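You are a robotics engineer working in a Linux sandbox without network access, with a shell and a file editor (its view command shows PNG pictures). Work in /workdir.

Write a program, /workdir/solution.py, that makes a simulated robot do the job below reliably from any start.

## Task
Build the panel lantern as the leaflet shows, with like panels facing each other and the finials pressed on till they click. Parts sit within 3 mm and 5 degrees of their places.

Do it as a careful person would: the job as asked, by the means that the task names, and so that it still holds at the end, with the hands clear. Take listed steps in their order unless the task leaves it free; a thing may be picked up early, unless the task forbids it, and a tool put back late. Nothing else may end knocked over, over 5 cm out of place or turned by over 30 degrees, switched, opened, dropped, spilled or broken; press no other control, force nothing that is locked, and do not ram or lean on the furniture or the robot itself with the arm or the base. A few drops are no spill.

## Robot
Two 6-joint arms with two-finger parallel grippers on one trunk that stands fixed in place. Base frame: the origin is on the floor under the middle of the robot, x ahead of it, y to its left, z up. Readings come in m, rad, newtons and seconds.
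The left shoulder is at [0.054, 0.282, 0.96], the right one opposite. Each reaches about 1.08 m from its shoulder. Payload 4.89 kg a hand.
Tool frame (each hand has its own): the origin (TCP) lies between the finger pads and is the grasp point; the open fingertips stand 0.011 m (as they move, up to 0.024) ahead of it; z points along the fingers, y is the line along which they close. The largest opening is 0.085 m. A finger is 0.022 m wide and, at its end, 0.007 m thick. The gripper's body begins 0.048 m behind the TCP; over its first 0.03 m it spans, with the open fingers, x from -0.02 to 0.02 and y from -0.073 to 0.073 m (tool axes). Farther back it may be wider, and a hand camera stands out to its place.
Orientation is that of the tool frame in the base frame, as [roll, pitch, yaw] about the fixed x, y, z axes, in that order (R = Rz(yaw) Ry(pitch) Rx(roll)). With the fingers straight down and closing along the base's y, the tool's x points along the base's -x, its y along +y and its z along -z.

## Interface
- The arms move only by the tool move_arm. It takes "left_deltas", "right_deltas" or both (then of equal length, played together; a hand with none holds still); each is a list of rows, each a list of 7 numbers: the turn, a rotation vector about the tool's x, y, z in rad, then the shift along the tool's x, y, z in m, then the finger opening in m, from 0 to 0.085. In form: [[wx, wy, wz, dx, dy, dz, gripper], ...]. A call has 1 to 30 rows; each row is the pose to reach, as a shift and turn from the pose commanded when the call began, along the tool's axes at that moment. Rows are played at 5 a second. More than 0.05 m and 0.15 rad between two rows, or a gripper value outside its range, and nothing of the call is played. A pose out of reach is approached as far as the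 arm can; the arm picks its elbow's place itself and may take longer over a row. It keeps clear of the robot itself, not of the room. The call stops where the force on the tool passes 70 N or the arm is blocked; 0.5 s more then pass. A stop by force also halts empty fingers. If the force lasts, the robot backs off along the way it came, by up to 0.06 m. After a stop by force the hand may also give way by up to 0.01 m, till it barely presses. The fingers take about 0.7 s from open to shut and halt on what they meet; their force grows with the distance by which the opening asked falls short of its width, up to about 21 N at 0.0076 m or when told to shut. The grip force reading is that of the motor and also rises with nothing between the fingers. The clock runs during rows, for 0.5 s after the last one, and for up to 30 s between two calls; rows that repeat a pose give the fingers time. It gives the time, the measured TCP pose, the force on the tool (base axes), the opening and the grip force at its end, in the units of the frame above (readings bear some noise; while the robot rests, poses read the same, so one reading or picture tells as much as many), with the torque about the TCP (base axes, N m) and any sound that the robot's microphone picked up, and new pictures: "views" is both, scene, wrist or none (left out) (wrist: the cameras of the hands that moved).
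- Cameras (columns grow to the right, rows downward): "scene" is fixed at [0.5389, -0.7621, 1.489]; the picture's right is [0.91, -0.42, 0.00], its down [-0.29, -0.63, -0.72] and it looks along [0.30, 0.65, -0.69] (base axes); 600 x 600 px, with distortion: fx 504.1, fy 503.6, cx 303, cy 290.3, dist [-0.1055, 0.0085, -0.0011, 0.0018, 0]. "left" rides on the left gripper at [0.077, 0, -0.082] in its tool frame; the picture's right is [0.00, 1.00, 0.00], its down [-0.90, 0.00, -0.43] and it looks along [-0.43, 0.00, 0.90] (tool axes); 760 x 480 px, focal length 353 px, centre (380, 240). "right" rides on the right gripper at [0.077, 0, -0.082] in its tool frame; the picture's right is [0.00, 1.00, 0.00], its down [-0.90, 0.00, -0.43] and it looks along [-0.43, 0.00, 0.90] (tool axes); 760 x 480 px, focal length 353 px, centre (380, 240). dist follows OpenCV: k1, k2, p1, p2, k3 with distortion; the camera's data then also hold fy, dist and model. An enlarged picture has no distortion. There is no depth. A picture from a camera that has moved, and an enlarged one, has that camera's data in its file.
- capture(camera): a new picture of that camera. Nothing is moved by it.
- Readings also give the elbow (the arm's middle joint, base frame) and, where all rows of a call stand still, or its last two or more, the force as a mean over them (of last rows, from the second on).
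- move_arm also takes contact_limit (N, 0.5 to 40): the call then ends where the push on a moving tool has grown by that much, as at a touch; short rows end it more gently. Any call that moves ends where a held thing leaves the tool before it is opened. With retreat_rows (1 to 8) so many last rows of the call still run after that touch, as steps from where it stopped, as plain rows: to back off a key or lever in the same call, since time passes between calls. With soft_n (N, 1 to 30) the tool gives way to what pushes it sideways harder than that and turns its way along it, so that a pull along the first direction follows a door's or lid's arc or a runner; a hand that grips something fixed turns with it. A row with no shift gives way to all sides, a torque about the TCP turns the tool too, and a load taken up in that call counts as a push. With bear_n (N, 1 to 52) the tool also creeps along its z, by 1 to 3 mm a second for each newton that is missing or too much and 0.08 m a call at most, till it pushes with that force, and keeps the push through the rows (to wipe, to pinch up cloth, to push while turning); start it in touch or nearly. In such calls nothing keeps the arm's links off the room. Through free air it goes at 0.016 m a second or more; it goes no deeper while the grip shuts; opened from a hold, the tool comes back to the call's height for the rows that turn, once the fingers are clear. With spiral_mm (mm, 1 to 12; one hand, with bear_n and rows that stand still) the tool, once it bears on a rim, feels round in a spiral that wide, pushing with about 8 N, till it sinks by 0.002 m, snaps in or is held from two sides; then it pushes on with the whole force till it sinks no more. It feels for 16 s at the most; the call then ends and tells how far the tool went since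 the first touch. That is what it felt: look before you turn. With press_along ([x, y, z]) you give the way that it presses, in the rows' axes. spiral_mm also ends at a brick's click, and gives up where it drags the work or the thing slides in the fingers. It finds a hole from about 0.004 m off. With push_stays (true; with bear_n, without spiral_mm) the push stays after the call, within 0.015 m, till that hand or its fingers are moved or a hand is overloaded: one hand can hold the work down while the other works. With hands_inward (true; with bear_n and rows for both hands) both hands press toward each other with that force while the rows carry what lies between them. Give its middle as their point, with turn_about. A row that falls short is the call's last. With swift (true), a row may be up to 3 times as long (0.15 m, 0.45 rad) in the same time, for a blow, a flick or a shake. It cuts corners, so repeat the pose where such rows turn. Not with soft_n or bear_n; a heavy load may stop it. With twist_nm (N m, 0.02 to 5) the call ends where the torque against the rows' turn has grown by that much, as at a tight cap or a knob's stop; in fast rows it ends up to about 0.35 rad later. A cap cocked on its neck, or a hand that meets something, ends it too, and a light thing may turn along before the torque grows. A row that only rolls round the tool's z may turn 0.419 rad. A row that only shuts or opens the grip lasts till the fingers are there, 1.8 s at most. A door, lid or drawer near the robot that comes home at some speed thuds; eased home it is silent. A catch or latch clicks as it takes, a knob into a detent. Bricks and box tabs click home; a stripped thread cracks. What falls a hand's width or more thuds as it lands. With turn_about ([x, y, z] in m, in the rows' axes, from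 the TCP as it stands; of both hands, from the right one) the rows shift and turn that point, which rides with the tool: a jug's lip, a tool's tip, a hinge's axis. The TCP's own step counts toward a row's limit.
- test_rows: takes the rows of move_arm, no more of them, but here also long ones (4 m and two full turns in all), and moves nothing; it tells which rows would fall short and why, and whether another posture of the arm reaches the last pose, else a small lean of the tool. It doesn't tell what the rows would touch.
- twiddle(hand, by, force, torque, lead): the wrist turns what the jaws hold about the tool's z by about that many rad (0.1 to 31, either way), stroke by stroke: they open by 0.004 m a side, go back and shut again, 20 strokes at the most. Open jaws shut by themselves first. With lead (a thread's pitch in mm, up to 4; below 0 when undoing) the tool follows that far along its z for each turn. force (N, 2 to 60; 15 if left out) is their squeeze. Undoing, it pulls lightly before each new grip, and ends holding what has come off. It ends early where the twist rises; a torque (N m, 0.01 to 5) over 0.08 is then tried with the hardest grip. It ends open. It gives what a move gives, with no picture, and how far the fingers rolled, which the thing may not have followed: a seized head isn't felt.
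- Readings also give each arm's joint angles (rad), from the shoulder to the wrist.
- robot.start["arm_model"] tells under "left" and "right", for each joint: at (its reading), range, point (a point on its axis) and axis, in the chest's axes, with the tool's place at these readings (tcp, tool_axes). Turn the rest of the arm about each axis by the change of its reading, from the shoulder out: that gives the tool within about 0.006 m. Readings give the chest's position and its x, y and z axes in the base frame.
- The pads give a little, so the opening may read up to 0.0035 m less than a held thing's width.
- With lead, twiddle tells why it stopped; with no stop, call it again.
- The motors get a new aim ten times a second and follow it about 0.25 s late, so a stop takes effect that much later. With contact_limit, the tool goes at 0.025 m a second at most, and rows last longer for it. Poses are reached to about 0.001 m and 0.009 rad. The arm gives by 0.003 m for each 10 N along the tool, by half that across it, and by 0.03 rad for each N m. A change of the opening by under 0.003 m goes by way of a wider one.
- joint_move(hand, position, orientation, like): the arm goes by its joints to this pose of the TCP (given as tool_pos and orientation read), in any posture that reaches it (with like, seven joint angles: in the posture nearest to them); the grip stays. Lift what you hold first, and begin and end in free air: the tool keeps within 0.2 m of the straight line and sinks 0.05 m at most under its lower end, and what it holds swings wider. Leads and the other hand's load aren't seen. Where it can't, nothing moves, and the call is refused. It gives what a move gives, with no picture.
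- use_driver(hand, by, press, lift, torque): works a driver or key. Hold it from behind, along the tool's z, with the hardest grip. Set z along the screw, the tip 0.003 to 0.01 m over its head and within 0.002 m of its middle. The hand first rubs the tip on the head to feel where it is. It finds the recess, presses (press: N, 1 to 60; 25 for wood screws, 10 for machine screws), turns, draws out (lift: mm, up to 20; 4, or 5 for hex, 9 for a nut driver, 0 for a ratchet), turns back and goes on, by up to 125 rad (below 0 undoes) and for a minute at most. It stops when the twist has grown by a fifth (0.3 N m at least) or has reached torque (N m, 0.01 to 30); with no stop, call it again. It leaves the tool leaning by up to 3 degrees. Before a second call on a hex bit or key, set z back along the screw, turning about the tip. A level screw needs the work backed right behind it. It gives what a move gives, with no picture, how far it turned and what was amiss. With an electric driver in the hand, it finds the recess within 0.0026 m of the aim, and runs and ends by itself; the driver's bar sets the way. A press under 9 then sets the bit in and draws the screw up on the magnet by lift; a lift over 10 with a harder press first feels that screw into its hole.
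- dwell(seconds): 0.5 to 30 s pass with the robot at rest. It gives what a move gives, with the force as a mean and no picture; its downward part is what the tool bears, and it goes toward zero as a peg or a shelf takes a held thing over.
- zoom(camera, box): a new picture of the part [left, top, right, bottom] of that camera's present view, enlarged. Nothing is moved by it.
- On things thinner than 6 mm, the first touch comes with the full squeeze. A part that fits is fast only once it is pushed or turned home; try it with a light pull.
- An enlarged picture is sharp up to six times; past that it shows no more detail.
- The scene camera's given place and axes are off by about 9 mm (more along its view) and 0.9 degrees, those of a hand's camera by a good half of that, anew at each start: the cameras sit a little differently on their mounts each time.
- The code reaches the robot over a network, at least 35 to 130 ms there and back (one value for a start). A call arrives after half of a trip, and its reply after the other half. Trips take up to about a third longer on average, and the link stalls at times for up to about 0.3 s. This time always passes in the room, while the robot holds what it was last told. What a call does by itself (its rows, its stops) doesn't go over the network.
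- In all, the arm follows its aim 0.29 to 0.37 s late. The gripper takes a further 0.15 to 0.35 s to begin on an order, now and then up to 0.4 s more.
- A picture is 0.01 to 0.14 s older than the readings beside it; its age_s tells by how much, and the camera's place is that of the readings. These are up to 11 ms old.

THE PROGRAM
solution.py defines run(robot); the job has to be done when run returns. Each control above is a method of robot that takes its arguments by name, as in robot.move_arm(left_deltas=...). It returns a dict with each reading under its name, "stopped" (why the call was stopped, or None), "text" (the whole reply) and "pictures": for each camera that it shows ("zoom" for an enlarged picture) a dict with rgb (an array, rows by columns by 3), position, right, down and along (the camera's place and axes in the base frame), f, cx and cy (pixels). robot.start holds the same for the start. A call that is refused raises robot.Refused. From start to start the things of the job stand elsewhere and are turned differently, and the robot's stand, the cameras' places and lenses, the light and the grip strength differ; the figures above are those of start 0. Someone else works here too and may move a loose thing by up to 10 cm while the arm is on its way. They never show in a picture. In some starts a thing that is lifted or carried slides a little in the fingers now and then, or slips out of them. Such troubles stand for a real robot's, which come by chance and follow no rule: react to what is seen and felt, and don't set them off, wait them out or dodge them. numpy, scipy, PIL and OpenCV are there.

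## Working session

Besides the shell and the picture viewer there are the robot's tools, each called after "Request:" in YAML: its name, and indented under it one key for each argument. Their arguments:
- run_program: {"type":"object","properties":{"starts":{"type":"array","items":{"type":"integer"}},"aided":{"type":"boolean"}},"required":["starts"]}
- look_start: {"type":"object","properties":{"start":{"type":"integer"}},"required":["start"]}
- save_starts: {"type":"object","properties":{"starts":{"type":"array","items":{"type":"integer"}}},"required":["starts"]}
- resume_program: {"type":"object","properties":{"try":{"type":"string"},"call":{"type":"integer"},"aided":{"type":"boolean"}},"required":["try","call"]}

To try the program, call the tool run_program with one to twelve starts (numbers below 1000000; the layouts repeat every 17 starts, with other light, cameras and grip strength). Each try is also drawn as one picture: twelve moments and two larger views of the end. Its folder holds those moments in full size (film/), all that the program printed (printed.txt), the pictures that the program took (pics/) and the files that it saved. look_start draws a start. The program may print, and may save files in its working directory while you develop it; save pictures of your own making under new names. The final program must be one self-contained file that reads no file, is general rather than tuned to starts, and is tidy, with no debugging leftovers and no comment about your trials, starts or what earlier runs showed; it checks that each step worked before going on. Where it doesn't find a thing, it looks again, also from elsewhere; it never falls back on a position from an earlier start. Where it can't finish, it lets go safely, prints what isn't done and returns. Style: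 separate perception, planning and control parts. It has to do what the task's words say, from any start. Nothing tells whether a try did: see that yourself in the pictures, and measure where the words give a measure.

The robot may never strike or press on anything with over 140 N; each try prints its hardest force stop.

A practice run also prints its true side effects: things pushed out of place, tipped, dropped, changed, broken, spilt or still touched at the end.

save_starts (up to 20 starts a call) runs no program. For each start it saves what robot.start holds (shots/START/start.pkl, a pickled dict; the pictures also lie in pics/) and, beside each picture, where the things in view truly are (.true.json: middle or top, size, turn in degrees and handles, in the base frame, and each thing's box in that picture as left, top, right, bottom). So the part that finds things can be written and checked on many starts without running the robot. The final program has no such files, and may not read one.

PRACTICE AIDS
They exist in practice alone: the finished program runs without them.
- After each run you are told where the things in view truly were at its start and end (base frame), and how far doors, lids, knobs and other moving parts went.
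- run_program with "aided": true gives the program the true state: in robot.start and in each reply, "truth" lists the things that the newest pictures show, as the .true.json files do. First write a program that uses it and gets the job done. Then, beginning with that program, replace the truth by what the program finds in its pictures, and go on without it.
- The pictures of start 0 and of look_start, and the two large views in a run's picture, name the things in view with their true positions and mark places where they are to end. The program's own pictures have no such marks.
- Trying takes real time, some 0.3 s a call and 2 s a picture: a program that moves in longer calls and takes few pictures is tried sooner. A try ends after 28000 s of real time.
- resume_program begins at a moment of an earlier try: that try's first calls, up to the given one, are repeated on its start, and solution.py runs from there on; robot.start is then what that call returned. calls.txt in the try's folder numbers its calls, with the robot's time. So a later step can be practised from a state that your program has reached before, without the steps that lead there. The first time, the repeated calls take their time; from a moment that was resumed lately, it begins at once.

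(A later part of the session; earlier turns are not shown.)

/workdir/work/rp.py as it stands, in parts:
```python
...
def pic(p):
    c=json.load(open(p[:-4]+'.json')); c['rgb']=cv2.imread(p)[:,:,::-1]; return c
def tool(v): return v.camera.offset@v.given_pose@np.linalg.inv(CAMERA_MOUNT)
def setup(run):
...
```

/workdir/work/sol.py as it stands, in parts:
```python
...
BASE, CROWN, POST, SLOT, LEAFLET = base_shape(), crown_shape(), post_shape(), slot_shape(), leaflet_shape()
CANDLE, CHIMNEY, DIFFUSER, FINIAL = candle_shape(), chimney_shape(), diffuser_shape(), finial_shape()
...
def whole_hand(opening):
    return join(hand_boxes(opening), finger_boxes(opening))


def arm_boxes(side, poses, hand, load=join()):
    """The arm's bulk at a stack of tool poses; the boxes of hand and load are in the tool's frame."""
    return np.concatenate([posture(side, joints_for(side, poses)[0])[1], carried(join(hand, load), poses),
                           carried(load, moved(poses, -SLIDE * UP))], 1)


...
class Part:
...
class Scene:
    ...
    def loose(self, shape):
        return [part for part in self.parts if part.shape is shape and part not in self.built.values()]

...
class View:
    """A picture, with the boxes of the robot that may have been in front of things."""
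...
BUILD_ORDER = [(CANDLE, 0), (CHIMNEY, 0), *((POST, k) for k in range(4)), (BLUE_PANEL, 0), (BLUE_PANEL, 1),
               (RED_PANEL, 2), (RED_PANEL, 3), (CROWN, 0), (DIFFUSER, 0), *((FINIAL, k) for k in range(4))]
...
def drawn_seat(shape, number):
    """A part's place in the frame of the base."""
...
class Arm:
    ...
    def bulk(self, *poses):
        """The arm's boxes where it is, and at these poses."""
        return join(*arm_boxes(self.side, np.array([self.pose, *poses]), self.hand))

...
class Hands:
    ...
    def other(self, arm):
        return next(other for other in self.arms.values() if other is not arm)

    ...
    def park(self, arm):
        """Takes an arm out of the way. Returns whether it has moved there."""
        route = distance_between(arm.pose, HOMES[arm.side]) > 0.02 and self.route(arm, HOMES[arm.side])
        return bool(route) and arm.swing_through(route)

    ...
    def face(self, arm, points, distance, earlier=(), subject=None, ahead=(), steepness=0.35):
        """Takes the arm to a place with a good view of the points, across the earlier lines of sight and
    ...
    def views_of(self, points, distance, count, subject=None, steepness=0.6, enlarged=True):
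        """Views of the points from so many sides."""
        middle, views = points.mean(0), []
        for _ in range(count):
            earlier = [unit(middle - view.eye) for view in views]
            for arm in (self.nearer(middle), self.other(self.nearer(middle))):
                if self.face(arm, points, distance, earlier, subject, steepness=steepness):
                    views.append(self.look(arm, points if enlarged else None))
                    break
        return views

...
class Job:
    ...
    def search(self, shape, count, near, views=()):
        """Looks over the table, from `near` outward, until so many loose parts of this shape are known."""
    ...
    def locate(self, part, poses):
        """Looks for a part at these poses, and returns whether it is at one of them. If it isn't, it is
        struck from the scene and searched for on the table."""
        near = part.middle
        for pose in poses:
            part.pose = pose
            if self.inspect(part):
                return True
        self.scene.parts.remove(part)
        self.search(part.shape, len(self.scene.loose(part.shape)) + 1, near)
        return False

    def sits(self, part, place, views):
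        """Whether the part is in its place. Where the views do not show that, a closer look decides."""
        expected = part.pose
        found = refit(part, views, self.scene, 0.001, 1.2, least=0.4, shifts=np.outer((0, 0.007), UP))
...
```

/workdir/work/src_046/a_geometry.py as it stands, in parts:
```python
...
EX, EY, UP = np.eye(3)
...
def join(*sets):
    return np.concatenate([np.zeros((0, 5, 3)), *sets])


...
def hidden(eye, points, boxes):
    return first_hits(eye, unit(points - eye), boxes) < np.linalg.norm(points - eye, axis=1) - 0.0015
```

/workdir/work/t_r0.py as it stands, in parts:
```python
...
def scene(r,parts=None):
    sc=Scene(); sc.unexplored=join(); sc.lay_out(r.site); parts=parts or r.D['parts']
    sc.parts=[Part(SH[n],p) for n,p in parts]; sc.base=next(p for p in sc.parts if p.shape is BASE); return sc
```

View /workdir/work/m.png

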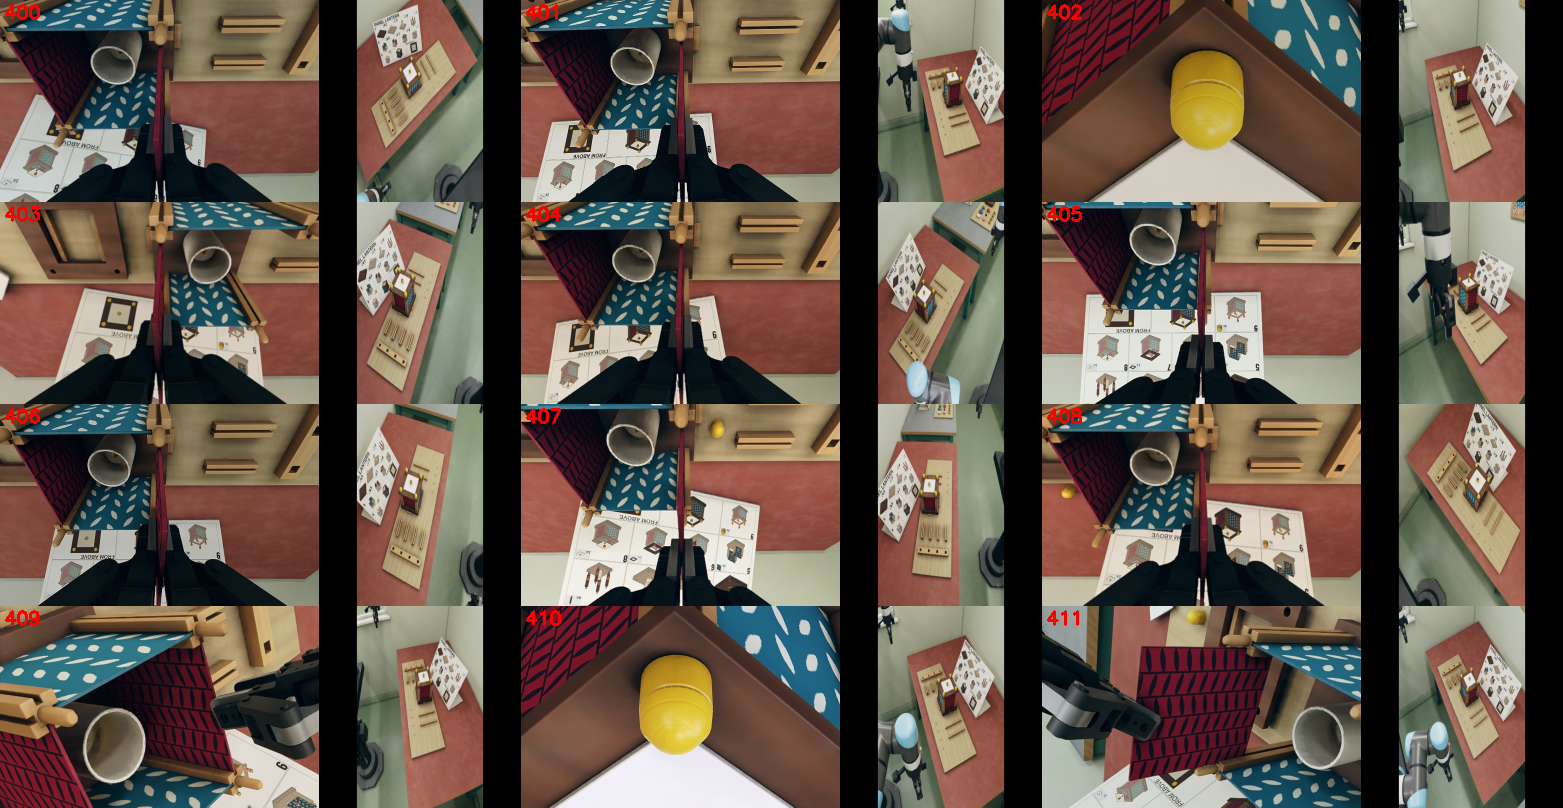

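```bash
cd /workdir/work; cat rp.py; cat mkres.py; cat dev.py; ls -d ../*046* ../*/*046* 2>/dev/null | head -30
```

```text
import sys,glob,cv2,re,json,pickle,os
from sol import *
np.set_printoptions(suppress=True,precision=1,linewidth=200)
def load(run):
    d='/workdir/runs/'+run
    Z=[int(l.split()[0]) for l in open(d+'/calls.txt') if 'zoom' in l]
    P=sorted(glob.glob(d+'/pics/*zoom.png'),key=lambda p:int(re.findall(r'(\d+)_zoom',p)[0]))
    return dict(zip(Z,P))
def pic(p):
    c=json.load(open(p[:-4]+'.json')); c['rgb']=cv2.imread(p)[:,:,::-1]; return c
def tool(v): return v.camera.offset@v.given_pose@np.linalg.inv(CAMERA_MOUNT)
def setup(run):
    M=load(run); Z=list(M); cams={s:Camera() for s in SIDES}; sc=Scene(); f='/tmp/cal_%s.pkl'%run
    if os.path.exists(f):
        site,cams=pickle.load(open(f,'rb')); sc.lay_out(site); return M,cams,sc
    vs=[]
    sides=['left','right']
    sides+=['left']*4+['right']*4
    for z,s in zip(Z,sides):
        v=View(pic(M[z]),cams[s],join()); v.robot_boxes=join(*arm_boxes(s,tool(v)[None],whole_hand(WIDE_OPEN))); vs.append(v)
        if len(vs)<3: cams[s].balance(v.rgb)
    sc.lay_out(find_board(vs[:2]))
    racked = join(*(part.boxes for part in sc.parts if part.shape not in (BASE, HOLDERS)))
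    poses=calibrate(vs,sc.site,carried(racked,np.linalg.inv(sc.site))); sc.lay_out(poses[BASE])
    pickle.dump((poses[BASE],cams),open(f,'wb')); return M,cams,sc
def pair(M,cams,z,widths):
    vs=[View(pic(M[z+k]),cams[s],join()) for k,s in enumerate(SIDES)]
    rb=join(*(join(*arm_boxes(s,tool(v)[None],whole_hand(w))) for s,v,w in zip(SIDES,vs,widths)))
    for v in vs: v.robot_boxes=rb
    return vs
def draw(vs,parts,out,sc=None):
    from mont import mont
    ims=[]
    for v in vs:
        im=v.rgb[:,:,::-1].copy()
        for p in parts:
            pts=apply(p.pose,p.shape.outline(apply(np.linalg.inv(p.pose),v.eye))[0])
            if sc: pts=pts[~hidden(v.eye,pts,join(sc.things(),v.robot_boxes))]
            px,_,ins=v.project(pts)
            for q in px[ins]: cv2.circle(im,tuple(np.round(q).astype(int)),1,(0,255,0),-1)
        ims.append(im)
    mont(ims,out,2)
import sys
from rp import *
run,n=sys.argv[1],int(sys.argv[2]); M,cams,sc=setup(run)
open('x_res.py','w').write('''
_CAL=%r
_SITE=np.array(%r)
def _survey(self):
    sc=self.scene; sc.unexplored=join(); sc.lay_out(_SITE.copy(),(RED_PANEL,RED_PANEL,BLUE_PANEL,BLUE_PANEL)); sc.parts.append(Part(CROWN,_SITE@CROWN_REST))
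    for s,a in self.hands.arms.items(): a.camera.gain,a.camera.error,a.camera.offset=map(np.array,_CAL[s]); a.opening=round(min(a.width,0.085),3)
    for shape,k in BUILD_ORDER[:%d]:
        if not sc.loose(shape): sc.parts.append(Part(shape,None))
        p=sc.loose(shape)[0]; p.pose=_SITE@drawn_seat(shape,k); sc.built[shape,k]=p
    sc.parts.append(Part(LEAFLET,_SITE@shift(0.17,0,TABLE_LEVEL)))
    for x,y in %s: sc.parts.append(Part(FINIAL,shift(x,y,_SITE[2,3]+BOARD_LEVEL)))
Job.survey=_survey; Job.clear_the_way=lambda s:None
_run2=run
def run(robot):
    robot.start['pictures']={s:robot.capture(camera=s)['pictures'][s] for s in SIDES}; _run2(robot)
'''%({s:(c.gain.tolist(),c.error.tolist(),c.offset.tolist()) for s,c in cams.items()},sc.site.tolist(),n,sys.argv[3]))
# ---- development wrapper (not part of the final program) ----
import pickle as _pk, time as _tm, traceback as _tb, os as _os, resource as _rs
np.set_printoptions(suppress=True,precision=1,linewidth=220)
_L=open('log.txt','w',buffering=1); _D={'views':[],'fits':[],'truth':[]}; _S={'t':0,'depth':0,'n':0,'job':None,'truth':[],'tag':''}
def _log(*a): print('%6.1f'%_S['t'],' '*_S['depth'],*a,file=_L)
def _rel(p):
    j=_S['job']; return (np.asarray(p)-(j.scene.site[:3,3] if j and j.scene.site is not None else 0))*1000
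class _Robot:
    def __init__(s,r): s.r=r; s.start=r.start; s.Refused=r.Refused
    def move_arm(s,**k):
        r=s.inject(k) or s.r.move_arm(**k); _S['t']=r['t']; _S['n']+=1; _S['last']=(k,r); return r
    def inject(s,k):
        side=next(n[:-7] for n in k if n.endswith('_deltas')); arm=_S['job'].hands.arms[side]; rows=k[side+'_deltas']
        if not arm.load or _S.get('drop') is None: return
        if 'contact_limit' in k and _S['drop']>0.12 or len(rows)<6: return
        n=len(rows)-2 if 'contact_limit' in k else int(len(rows)*(0.1+0.8*_S['drop'])); _S['drop']=None; w=min(arm.width+0.008,0.085)
        _log('INJECTED drop of',arm.load.shape.name,'row',n,'of',len(rows))
        rows=[r[:6]+[w if i>=n-1 else r[6]] for i,r in enumerate(rows[:n+2])]
        s.r.move_arm(**{side+'_deltas':rows},views='none')
        r=s.r.move_arm(**{side+'_deltas':[[0]*6+[w]]*3},views='none'); r[side+'_gripper_width']=0.0002; r['stopped']='the held thing left the tool; the commanded pose is now the measured one'; return r
    def zoom(s,**k):
        if _tm.time()-_T0>_CAP: raise RuntimeError('dev time cap')
        r=s.r.zoom(**k); _S['n']+=1; _S['truth']=r.get('truth') or []; _D['truth'].append(_S['truth']); return r
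_play=Arm.play
def _p(self,poses,**o):
    try: return _play(self,poses,**o)
    finally:
        k,r=_S['last']; d=difference(poses[-1],self.pose)
        _log('#%d'%_S['n'],self.side[0],'%d rows'%len(poses),_rel(self.pose[:3,3]),'e',(self.pose-poses[-1])[:3,3]*1000,'%.2f'%np.degrees(np.linalg.norm(d[3:])),'F',np.array(r[self.side+'_wrist_force']),'w%.1f'%(self.width*1000),'sl%.0f'%(1000*joints_for(self.side,self.pose)[1]),o or '',('load',_rel(self.load.pose[:3,3])) if self.load else '',(r['stopped'] or '').replace('the force on the tool changed by as much as was asked','touch')[:160],*[l for l in r['text'].split('\n') if not l.startswith(('left','right','chest','t:','stopped'))])
Arm.play=_p
_look=Arm.look
def _lk(self,points,rb):
    v=_look(self,points,rb); v.id=len(_D['views']); _os.makedirs('v',exist_ok=True); cv2.imwrite('v/%03d.png'%v.id,v.rgb[:,:,::-1],[cv2.IMWRITE_PNG_COMPRESSION,1])
    _D['views'].append(dict(side=self.side,given_pose=v.given_pose,focal=v.focal,centre=v.centre,robot_boxes=v.robot_boxes,tag=_S['tag'],t=_S['t']))
    _log('view',v.id,self.side[0],'f%.0f'%v.focal,'eye',_rel(v.eye)); return v
Arm.look=_lk
_fit=fit
def fit(shape,guess,views,obstacles,metres,degrees,pivot=None):
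    f=_fit(shape,guess,views,obstacles,metres,degrees,pivot)
    who=_tb.extract_stack(limit=3); who=who[-2].name if who[-2].name!='refit' else who[-3].name
    if who not in('calibrate','identify'):
        a,b=Part(shape,guess),Part(shape,f.pose); tr=_near(b)
        _log('fit',len(_D['fits']),shape.name,[v.id for v in views],'%.2f/%d'%(f.score,f.count),'mid',_rel(b.middle),'d0',(f.pose-guess)[:3,3]*1000,'dR',np.degrees(guess[:3,:3]@difference(guess,f.pose)[3:]),'tilt%.1f'%angle_between(f.pose[:3,2],UP),tr)
    _D['fits'].append(dict(shape=shape.name,guess=guess,views=[v.id for v in views],obstacles=obstacles.astype(np.float32),metres=metres,degrees=degrees,pivot=pivot,pose=f.pose,score=f.score,who=who,tag=_S['tag']))
    return f
def _near(b):
    T=[t for t in _S['truth'] if b.shape.name.split()[-1] in t['name']]
    if not T: return ''
    t=min(T,key=lambda t:np.linalg.norm(t['centre']-b.middle)); return 'TRUE-fit %s t%s'%((t['centre']-b.middle)*1000,t.get('tilt'))
def _desc(x):
    if isinstance(x,Part): return '%s@%s t%.0f'%(x.shape.name,_rel(x.middle).round(),angle_between(x.pose[:3,2],UP))
    if isinstance(x,Shape): return x.name
    if isinstance(x,Arm): return x.side
    if isinstance(x,Transfer): return '%s %s t%.0f%s c%.1f %s%s'%(_desc(x.part),x.side,angle_between(x.grip[:3,2],-UP),'^' if x.grip[2,0]>0.01 else '',x.cost,x.style,' SCOOP %.0f'%angle_between(x.pitch[:3,2],UP) if x.pitch[:3,3].any() else '')+(' to spot %s'%_rel(x.place.home[:3,3]).round() if type(x.place) is Spot else '')
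    if isinstance(x,Search): return str(x.offset*1000)
    if isinstance(x,Fit): return 'Fit %.2f %s'%(x.score,None if x.pose is None else _rel(x.pose[:3,3]))
    if isinstance(x,(bool,int,float,np.bool_)): return str(x)
    if isinstance(x,list) and x and isinstance(x[0],Part): return ', '.join(map(_desc,x))
    return ''
def _wrap(f,name):
    def g(*a,**k):
        if name=='install': _S['tag']='%s%d'%(a[1].name,a[2])
        _log('>',name,*filter(None,map(_desc,a))); _S['depth']+=1
        try: r=f(*a,**k)
        except Exception as e: _S['depth']-=1; _log('!',name,repr(e)); raise
        _S['depth']-=1
        if _desc(r): _log('<',name,_desc(r))
        return r
    return g
for _c,_ns in ((Job,'survey search track_down inspect sits carry_out set_aside drag_free clear_the_way install review_frame review_top'),(Hands,'drag park take lift measure insert feel_in in_grooves send_home put_down')):
    for _n in _ns.split():
        if hasattr(_c,_n): setattr(_c,_n,_wrap(getattr(_c,_n),_n))
_ro=Search.rule_out
def _r(s,o): _log('ruled out',o*1000); _ro(s,o)
Search.rule_out=_r
identify=_wrap(identify,'identify'); find_parts=_wrap(find_parts,'find_parts')
_init=Job.__init__
def _ji(s,r): _S['job']=s; _init(s,r)
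Job.__init__=_ji
_T0=_tm.time(); _CAP=2700; _FAR=0.9; _SEED=0; _DROP={}; _RNG=np.random.default_rng(0)
_grasp=Arm.grasp
def _g(s,part,*a):
    _grasp(s,part,*a); n=part.shape.name.split()[-1]; p,left=_DROP.get(n,(0,0)); _S['drop']=None
    if left and _S['job'].scene.site[0,3]<_FAR and _RNG.random()<p: _DROP[n]=(p,left-1); _S['drop']=_RNG.random()
Arm.grasp=_g
_hunt=hunt
def hunt(shape,near,spread,views,scene):
    p,v=_hunt(shape,near,spread,views,scene); _D.setdefault('hunts',[]).append(dict(shape=shape.name,near=near,spread=spread,views=[w.id for w in views],parts=[(q.shape.name,q.pose) for q in scene.parts],pose=p.pose,vote=v))
    _log('hunt',len(_D['hunts'])-1,_desc(p),[w.id for w in views],'vote %.2f'%v,_near(p)); return p,v
_run=run
def run(robot):
    global _RNG; _RNG=np.random.default_rng(int(1e5*abs(robot.start['left_tool_pos'][0]))+_SEED)
    try: _run(_Robot(robot))
    except Exception: _log(_tb.format_exc()); print(_tb.format_exc()[-300:])
    finally:
        j=_S['job']; _D['cams']={k:(a.camera.gain,a.camera.error,a.camera.offset) for k,a in j.hands.arms.items()}; _D['site']=j.scene.site
        _D['parts']=[(p.shape.name,p.pose) for p in j.scene.parts]
        _pk.dump(_D,open('dev.pkl','wb')); m='t %.0f s, cpu %.0f s, %d views, %d calls, %d MB'%(_S['t'],_tm.process_time(),len(_D['views']),_S['n'],_rs.getrusage(0).ru_maxrss/1024); _log(m); print(m)
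../runs/046_start1400
../runs/046_start1401
../runs/046_start1402
../runs/046_start1403
../runs/046_start1404
../runs/046_start1405
../runs/046_start1406
../runs/046_start1407
../runs/046_start1408
../runs/046_start1409
../runs/046_start1410
../runs/046_start1411
../work/solution_046.py
../work/src_046
```

```bash
cd /workdir/work; sed -n 95,157p src/a_geometry.py; sed -n 400,420p ../runs/046_start1402/calls.txt | cut -c1-150; cat > t_hid.py <<'E'
from rp import *
run='046_start1402'
M,cams,sc=setup(run)
Z=[z for z in M if 400<z<420]; print(Z)
calls={int(l.split()[0]):l for l in open('/workdir/runs/'+run+'/calls.txt') if l.split()[0].isdigit()}
last={}
for shape,k in BUILD_ORDER:
    if not sc.loose(shape): sc.parts.append(Part(shape,None))
    p=sc.loose(shape)[0]; p.pose=sc.site@drawn_seat(shape,k); sc.built[shape,k]=p
crown=sc.built[CROWN,0]; P=np.vstack([crown.points, crown.points + 0.025 * UP])
for z in Z:
    s='left' if 'left' in calls[z] else 'right'
    v=View(pic(M[z]),cams[s],join()); last[s]=tool(v)
    o='right' if s=='left' else 'left'
    if o in last:
        b=join(*arm_boxes(o,last[o][None],whole_hand(0.035)))
        print(z,s,(v.eye-sc.site[:3,3])*1000,'crown',hidden(v.eye,P,b).sum(),'finials',[hidden(v.eye,sc.built[FINIAL,k].points,b).sum() for k in range(4)])
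E
python3 t_hid.py
```

```text
def beams(start, end, side, width, depth):
    """Boxes between pairs of points; `side` is the direction in which they are `width` wide."""
    along = unit(end - start)
    half = np.stack(np.broadcast_arrays(np.linalg.norm(end - start, axis=-1), width, depth), -1) / 2
    return np.stack(np.broadcast_arrays(along, side, np.cross(along, side), (start + end) / 2, half), -2)


def join(*sets):
    return np.concatenate([np.zeros((0, 5, 3)), *sets])


def grown(boxes, margin):
    return boxes + np.array([0, 0, 0, 0, margin])[:, None]


def carried(boxes, poses):
    """The boxes as seen from outside the frames (one pose or a stack of them) that hold them."""
    out = np.broadcast_to(boxes, poses.shape[:-2] + boxes.shape).copy()
    out[..., :4, :] = boxes[:, :4] @ poses[..., None, :3, :3].swapaxes(-1, -2)
    out[..., 3, :] += poses[..., None, :3, 3]
    return out


def corners(boxes):
    signs = np.array(list(itertools.product((-1, 1), repeat=3)))
    return (boxes[:, None, 3] + (signs * boxes[:, None, 4]) @ boxes[:, :3]).reshape(-1, 3)


def clearance(moving, fixed, cap=0.03):
    """For each of a stack of box sets, a lower bound (up to cap) of its distance from the fixed boxes."""
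    flat = moving.reshape(len(moving) * moving.shape[1], 5, 3)
    span, fixed_span = (np.einsum('ni,nij->nj', b[:, 4], abs(b[:, :3])) for b in (flat, fixed))
    near = np.ones((len(flat), len(fixed)), bool)
    for k in range(3):
        near &= abs(flat[:, None, 3, k] - fixed[:, 3, k]) < span[:, None, k] + fixed_span[:, k] + cap
    first, second = np.nonzero(near)
    result = np.full(len(moving), cap)
    for at in range(0, len(first), 20000):
        a, b = flat[first[at:at + 20000]], fixed[second[at:at + 20000]]
        crossed = unit(np.cross(a[:, :3, None], b[:, None, :3]).reshape(-1, 9, 3) + 1e-7 * UP)
        axes = np.concatenate([a[:, :3], b[:, :3], crossed], 1)
        gap = abs(axes @ (a[:, 3] - b[:, 3])[..., None])
        for c in (a, b):
            gap -= abs(axes @ c[:, :3].swapaxes(1, 2)) @ c[:, 4, :, None]
        np.minimum.at(result, first[at:at + 20000] // moving.shape[1], gap.max(axis=(1, 2)))
    return result


def first_hits(eye, rays, boxes):
    """How far each unit ray goes from the eye till it meets a box, the very closest ones aside."""
    origin = np.einsum('nij,nj->ni', boxes[:, :3], eye - boxes[:, 3])[..., None]
    speed = boxes[:, :3] @ rays.T
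    speed[abs(speed) < 1e-9] = 1e-9
    middle, half = -origin / speed, boxes[:, 4, :, None] / abs(speed)
    enter, leave = (middle - half).max(1), (middle + half).min(1)
    return np.where((enter > 0.02) & (enter + 0.0005 < leave), enter, np.inf).min(0, initial=np.inf)


def hidden(eye, points, boxes):
    return first_hits(eye, unit(points - eye), boxes) < np.linalg.norm(points - eye, axis=1) - 0.0015


400 833.7 s move_arm
401 834.7 s move_arm
402 838.2 s move_arm
403 839.9 s move_arm
404 842.1 s move_arm
405 843.8 s move_arm
406 846.2 s move_arm
407 846.3 s zoom
408 846.4 s zoom
409 848.9 s move_arm
410 848.9 s zoom
411 852.6 s move_arm
412 852.7 s zoom
413 854.8 s move_arm
414 854.9 s zoom
415 856.2 s move_arm
416 856.3 s zoom
417 857.6 s move_arm
418 857.7 s zoom
419 860.5 s move_arm
420 862.2 s move_arm
[407, 408, 410, 412, 414, 416, 418]
```

```bash
cd /workdir/work; sed -i "s/s='left' if 'left' in calls\[z\] else 'right'/s='right' if z==408 else 'left'/" t_hid.py; python3 t_hid.py; cat src/b_parts.py | sed -n 120,214p; grep -n "class Seat" -A95 src/e1_grasps.py
```

```text
[407, 408, 410, 412, 414, 416, 418]
408 right [-169.    -3.4  243. ] crown 0 finials [np.int64(0), np.int64(0), np.int64(0), np.int64(0)]
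410 left [ 40.3 149.5 421.4] crown 0 finials [np.int64(0), np.int64(0), np.int64(0), np.int64(0)]
412 left [-97.  193.2 376.1] crown 2 finials [np.int64(0), np.int64(0), np.int64(8), np.int64(0)]
414 left [-84.8 166.1 392.6] crown 4 finials [np.int64(0), np.int64(0), np.int64(8), np.int64(1)]
416 left [-86.  167.  390.9] crown 4 finials [np.int64(0), np.int64(0), np.int64(9), np.int64(1)]
418 left [-109.7  140.5  352.8] crown 4 finials [np.int64(0), np.int64(0), np.int64(9), np.int64(1)]
    shape = Shape('crown', DARK, 4, 0.006)
    for height, facing in ((0, -1), (CROWN_HEIGHT, 1)):
        shape.rim(0.075, height, facing).rim(0.0422, height, facing, hole=True)
        for quadrant in QUADRANTS:
            shape.circle(0.005, height, (-1, 0), (0, facing), PLAIN, centre=np.multiply(quadrant, PITCH))
    return shape.solid(*carried(block((-0.075, 0.075), (0.042, 0.075), (0, CROWN_HEIGHT)), shape.turns)).reversible()


def post_shape():
    shape = Shape('post', BROWN, 4, 0.005).slab(0.006, 0, TENON).slab(0.009, TENON, SHOULDER)
    for quarter, side in itertools.product(shape.turns, (-1, 1)):
        ends = apply(quarter, [(0.009, side * 0.0018, TENON), (0.009, side * 0.0018, SHOULDER)])
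        shape.line(*ends, quarter[:3, 0], quarter[:3, 0], spacing=0.008)
    shape.spacing = 0.002
    shape.lathe([(0.004, SHOULDER), (0.004, 0.158), (0.00275, POST_HEIGHT), (0, POST_HEIGHT)], PLAIN)
    return shape.solid(drum(0.004, SHOULDER, POST_HEIGHT))


def panel_shape(name, hue):
    half = np.array([PANEL_WIDTH, PANEL_THICKNESS]) / 2
    return Shape(name, hue, 2, 0.005).slab(half, 0, PANEL_HEIGHT, hue).reversible()


def slot_shape():
    """The pair of strips between which a panel stands in the rack."""
    shape = Shape('slot', BROWN, 2, 0.004)
    for middle in (-0.0057, 0.0057):
        shape.solid(box((0, middle, SLOT_DEPTH / 2), (0.09, 0.0074, SLOT_DEPTH)))
        shape.rim((0.045, 0.0037), SLOT_DEPTH, 1, centre=(0, middle))
    return shape


def candle_shape():
    """The candle's side takes the colour of what it stands on, so only its top counts as white."""
    shape = Shape('candle', WHITE, 24).lathe([(0, 0), (0.019, 0), (0.019, 0.0216)], PLAIN)
    shape.circle(0.019, 0.0216, (1, 0), (0, 1), WHITE)
    shape.spacing = 0.002
    shape.lathe([(0.003, 0.0245), (0.0049, 0.0294), (0.0008, 0.0425)], GOLD)
    return shape.solid(drum(0.019, 0, 0.0216), box((0, 0, 0.0323), (0.005, 0.005, 0.0214)))


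def chimney_shape():
    shape = Shape('chimney', WHITE, 24, 0.004).lathe([(0, 0), (0.0254, 0), (0.0254, 0.0748), (0, 0.0748)], WHITE)
    shape.circle(0.023, 0.0748, (-1, 0), (0, 1), PLAIN).circle(0.023, 0, (0, -1), (-1, 0), PLAIN)
    return shape.solid(drum(0.0254, 0, 0.0748)).reversible()


def diffuser_shape():
    shape = Shape('diffuser', WHITE, 4, 0.004).slab(0.046, PLUG_HEIGHT, 0.0097, WHITE)
    shape.spacing = 0.002
    shape.lathe([(0.006, 0.016), (0.0089, 0.016), (0.0089, 0.027), (0, 0.027)], GOLD)
    return shape.solid(block((-0.041, 0.041), (-0.041, 0.041), (0, PLUG_HEIGHT)), drum(0.0089, 0.016, 0.027))


def finial_shape():
    profile = [(0, 0), (0.01, 0), (0.01, 0.0167), (0.0062, 0.0224), (0.0025, 0.0248), (0, 0.0248)]
    shape = Shape('finial', GOLD, 24, 0.002).lathe(profile, GOLD)
    return shape.solid(drum(0.01, 0, 0.018), box((0, 0, 0.0214), (0.005, 0.005, 0.0068)))


def leaflet_shape():
    """The leaflet leans back from its lower edge, whose middle is its origin."""
    slope = turn(EY, 36)
    shape = Shape('leaflet', WHITE, 1, 0.008)
    face, top = -slope[:3, 0], 0.3 * slope[:3, 2]
    shape.line(-0.21 * EY, 0.21 * EY, face, -unit(face + slope[:3, 2]), WHITE)
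    for side in (-EY, EY):
        shape.line(0.21 * side, 0.21 * side + top, face, unit(0.1 * side - face), WHITE)
    return shape.solid(carried(block((0, 0.004), (-0.21, 0.21), (0, 0.33)), slope),
                       block((0.06, 0.2), (-0.21, 0.21), (0, 0.08)))


BASE, CROWN, POST, SLOT, LEAFLET = base_shape(), crown_shape(), post_shape(), slot_shape(), leaflet_shape()
CANDLE, CHIMNEY, DIFFUSER, FINIAL = candle_shape(), chimney_shape(), diffuser_shape(), finial_shape()
BLUE_PANEL, RED_PANEL = panel_shape('blue panel', BLUE), panel_shape('red panel', RED)

# The board, in a frame on the middle of the base's top face.
TABLE_LEVEL, BOARD_LEVEL = -0.038, -0.026
TABLE_X, TABLE_Y = (-0.26, 0.28), (-0.62, 0.58)
BOARD_X, BOARD_Y = (-0.195, 0.095), (-0.41, 0.41)
RACK_X = [-0.1495 + 0.065 * k for k in range(4)]
CROWN_REST = shift(-0.005, -0.2, -0.014)
POST_RESTS = [shift(x, 0.3, -0.024) for x in RACK_X]
PANEL_RESTS = [shift(x, 0.19, BOARD_LEVEL) @ turn(UP, 90) for x in RACK_X]
ROOM = join(  # the table, the board, and what may stand beyond the table's ends
    block((TABLE_X[0], 1), (-1.5, 1.5), (-0.3, TABLE_LEVEL)), block(BOARD_X, BOARD_Y, (TABLE_LEVEL, BOARD_LEVEL)),
    block((-1.2, 1), (0.75, 1.5), (-0.2, 1.2)), block((-1.2, 1), (-1.5, -0.78), (-0.2, 1.2)))
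HOLDERS = Shape('holders', BROWN, 1).solid(
    block((-0.085, 0.085), (-0.02, 0.02), (BOARD_LEVEL, -0.016)),
    block((-0.02, 0.02), (-0.085, 0.085), (BOARD_LEVEL, -0.016)),
    block((-0.17, 0.066), (0.284, 0.316), (BOARD_LEVEL, -0.004)),
    *(block((-0.09, 0.08), (y - 0.005, y + 0.005), (BOARD_LEVEL, -0.012)) for y in (-0.236, -0.164)),
    *(box((-0.1505, y, -0.022), (0.006, 0.006, 0.008)) for y in (-0.28, -0.22, -0.16, -0.1)))


84:class Seat(Spot):
85-    """A part's place on the lantern, as given by the parts that are there already."""
86-
87-    def __init__(self, scene, shape, number):
88-        self.scene, self.shape, self.number, self.clicks = scene, shape, number, shape is FINIAL
89-        self.depth, self.hover = SINKING[shape]
90-        posts = {CROWN: range(4), FINIAL: [number]}.get(shape, SLOTS[number] if shape in PANELS else [])
91-        self.posts = [scene.built[POST, k] for k in posts]
92-        self.supports = [scene.built[CROWN, 0] if shape in (DIFFUSER, FINIAL) else scene.base, *self.posts]
93-        self.drawn_posts = np.array([drawn_seat(POST, k)[:3, 3] for k in posts])
94-        if shape in PANELS:
95-            self.aside, self.styles = 0.022 * unit(scene.base.pose[:3, 3] - self.home[:3, 3]), PANEL_STYLES
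96-
97-    @property
98-    def tops(self):
99-        return np.array([apply(post.pose, POST_HEIGHT * UP) for post in self.posts])
100-
101-    @property
102-    def home(self):
103-        frame_below = self.supports[0].pose @ np.linalg.inv(drawn_seat(self.supports[0].shape, 0))
104-        home = frame_below @ drawn_seat(self.shape, self.number)
105-        if self.shape is FINIAL:  # its pin has some play in the crown
106-            return moved(home, np.clip((self.tops[0] - home[:3, 3]) * [1, 1, 0], -0.0012, 0.0012))
107-        return home
108-
109-    @property
110-    def mouth(self):
111-        """Posts have some play, so it is their pins or the tops of their grooves that count."""
112-        if len(self.posts) < 2:
113-            return super().mouth
114-        meeting = self.tops
115-        if self.shape in PANELS:
116-            grooves = [(post.pose @ POST.turns @ (0.007, 0, SHOULDER, 1))[:, :3] for post in self.posts]
117-            meeting = np.array([ends[np.linalg.norm(ends - meeting.mean(0), axis=1).argmin()] for ends in grooves])
118-        below = spanning(self.scene.base.pose, self.drawn_posts, meeting)
119-        return moved(below @ drawn_seat(self.shape, self.number), self.depth * UP)
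120-
121-
122-@dataclass(eq=False)
123-class Handling:
124-    """A family of grips."""
125-    width: float  # of the part between the pads
126-    opening: float
127-    grips: np.ndarray = None  # tool poses in the part's frame
128-    costs: np.ndarray = None
129-    pitches: np.ndarray = None  # of the tool from its grip as it takes the part, which then swings into line
130-    sag: float = 0.0  # by which the part may hang lower for that
131-    rise: float = 1.0  # how far up the empty hand goes for each length that it is drawn back
132-
133-
134-def handling(shape, width, tilts, floors, overshoots=(0.009,), spots=(np.eye(4),), spare=0.018, toll=0):
135-    """All grips that lean by one of the tilts, with the pads' lowest corner at one of the floors and
136-    their tips so far past one of the spots. What comes earlier in each list is preferred."""
137-    found, breadth = [], np.ptp(corners(shape.boxes)[:, 0])
138-    for tilt, roll, *options in itertools.product(tilts, (0, 180), *map(enumerate, (floors, overshoots, spots))):
139-        ranks, (floor, overshoot, spot) = zip(*options)
140-        height = floor + overshoot * np.cos(np.radians(tilt)) + FINGER_WIDTH / 2 * np.sin(np.radians(tilt))
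141-        grip = spot @ shift(z=height) @ turn(EY, -tilt) @ FINGERS_DOWN @ turn(UP, roll)
142-        cost = toll + np.dot(ranks, (0.3, 0.4, 0)) + 1.3 * abs(spot[0, 3]) / breadth + ((tilt - 30) / 55) ** 2
143-        found.append((grip @ shift(z=overshoot - fingertips(width)), cost))
144-    grips, costs = map(np.array, zip(*found))
145-    free = clearance(carried(hand_boxes(width + 0.004), grips), shape.boxes) > 0.002
146-    return Handling(width, width + spare, grips[free], costs[free], np.tile(np.eye(4), (free.sum(), 1, 1)))
147-
148-
149-def scooping(opening=0.02):
150-    """Shallow grips on the edges of a panel that lies low. The hand is pitched to keep off the floor
151-    as one finger goes under the edge."""
152-    half, found = PANEL_WIDTH / 2, []
153-    edges = [*(shift(x, 0, PANEL_HEIGHT) for x in (0, -0.03)),
154-             *(shift(-half, 0, z) @ turn(EY, -slant) for z in (0.06, 0.09) for slant in (90, 55)),
155-             shift(0.005 - half, 0, PANEL_HEIGHT - 0.005) @ turn(EY, -45)]
156-    for edge, roll, depth, pitch in itertools.product(edges, (0, 180), (0.016, 0.011, 0.007), (0, 15, 27, 36, 45, 54)):
157-        to_edge = shift(z=fingertips(PANEL_THICKNESS) - depth)
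158-        grip = edge @ FINGERS_DOWN @ turn(UP, roll) @ np.linalg.inv(to_edge)
159-        for sign in (-1, 1):
160-            pitched = to_edge @ turn(EX, sign * pitch) @ shift(y=sign * 0.007) @ np.linalg.inv(to_edge)
161-            if clearance(carried(whole_hand(opening), (grip @ pitched)[None]), RED_PANEL.boxes) > 0.001:
162-                found.append((grip, 3 - 100 * depth + (pitch / 45) ** 2, pitched))
163-    return Handling(PANEL_THICKNESS, opening, *map(np.array, zip(*found)), sag=0.085, rise=0)
164-
165-
166-HANDLING = {
167-    CANDLE: handling(CANDLE, 0.038, range(0, 91, 15), [0.0095]),
168-    CHIMNEY: handling(CHIMNEY, 0.0508, range(0, 91, 15), [0.035]),
169-    POST: handling(POST, 0.018, (25, 40, 55, 70, 80, 90), (0.1, 0.075), (0.009, 0.004)),
170-    CROWN: handling(CROWN, 0.033, range(0, 61, 15), [-0.004], [0], [shift(y=-0.0586), shift(y=0.0586)]),
171-    DIFFUSER: handling(DIFFUSER, 0.018, range(0, 61, 15), [0.012], spots=[turn(UP, by) for by in range(0, 90, 15)]),
172-    FINIAL: handling(FINIAL, 0.02, (22, *range(0, 136, 15)), [0.003], (0.009, 0.006, 0.003), [shift(), shift(0.005)]),
173-    **dict.fromkeys(PANELS, handling(RED_PANEL, PANEL_THICKNESS, (0, 15, 30, 45, 55, 65, 71, 76),
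174-                                     PANEL_HEIGHT - np.array([0.048, 0.036, 0.026, 0.018, 0.011]),
175-                                     spots=[shift(x) for x in (0, -0.015, -0.028, -0.04)]))}
176-MAKESHIFT = {  # further grips, for parts that are astray or hemmed in
177-    POST: handling(POST, 0.018, range(45, 136, 15), (0.09, 0.115, 0.07, 0.05, 0.03), (0.004, -0.001),
178-                   spare=0.009, toll=1),
179-    CROWN: handling(CROWN, 0.033, range(0, 46, 15), (-0.004, 0.0025), [0],
```

```bash
cd /workdir/work; python3 - <<'E'
import re
p='src/f2_hands.py'; s=open(p).read()
a='''        """Views of the points from so many sides."""
'''
b='''        """Views of the points from so many sides. The other arm makes way where it hides any of them."""
'''
assert a in s; s=s.replace(a,b)
a='''                if self.face(arm, points, distance, earlier, subject, steepness=steepness):
'''
b=a+'''                    if hidden(arm.eye, points, self.other(arm).bulk()).any():
                        self.park(self.other(arm))
'''
assert a in s; s=s.replace(a,b); open(p,'w').write(s)
p='src/g_job.py'; s=open(p).read()
a='''        self.search(part.shape, len(self.scene.loose(part.shape)) + 1, near)
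        return False
'''
b='''        self.search(part.shape, len(self.scene.loose(part.shape)) + 1, near)
        for found in self.scene.loose(part.shape):
            if np.linalg.norm(found.middle - part.middle) < 0.003:
                found.fast = part.fast
        return False
'''
assert a in s; s=s.replace(a,b); open(p,'w').write(s)
E
python3 build.py x; awk 'length>120' sol.py; python3 unused.py; time python3 t_mock.py | tail -5; diff ../solution.py solution_046.py
```

```text
[]
  push 2 6
  push 2 12
Trying again: the finial has not clicked, or has come loose again.
Not done: finial.
candle 0 0.0000 False; chimney 0 0.0000 False; post 0 0.0000 False; post 1 0.0000 False; post 2 0.0000 False; post 3 0.0000 False; blue panel 0 0.0000 False; blue panel 1 0.0000 False; red panel 2 0.0000 False; red panel 3 0.0000 False; crown 0 0.0000 False; diffuser 0 0.0000 False; finial 0 0.0000 True; finial 1 0.0000 True; finial 3 0.0000 True; 1791c1791
<         """Views of the points from so many sides. The other arm makes way where it hides any of them."""
---
>         """Views of the points from so many sides."""
1797,1798d1796
<                     if hidden(arm.eye, points, self.other(arm).bulk()).any():
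<                         self.park(self.other(arm))
2076,2078d2073
<         for found in self.scene.loose(part.shape):
<             if np.linalg.norm(found.middle - part.middle) < 0.003:
<                 found.fast = part.fast
real	0m32.629s
user	0m29.865s
sys	0m2.952s
```

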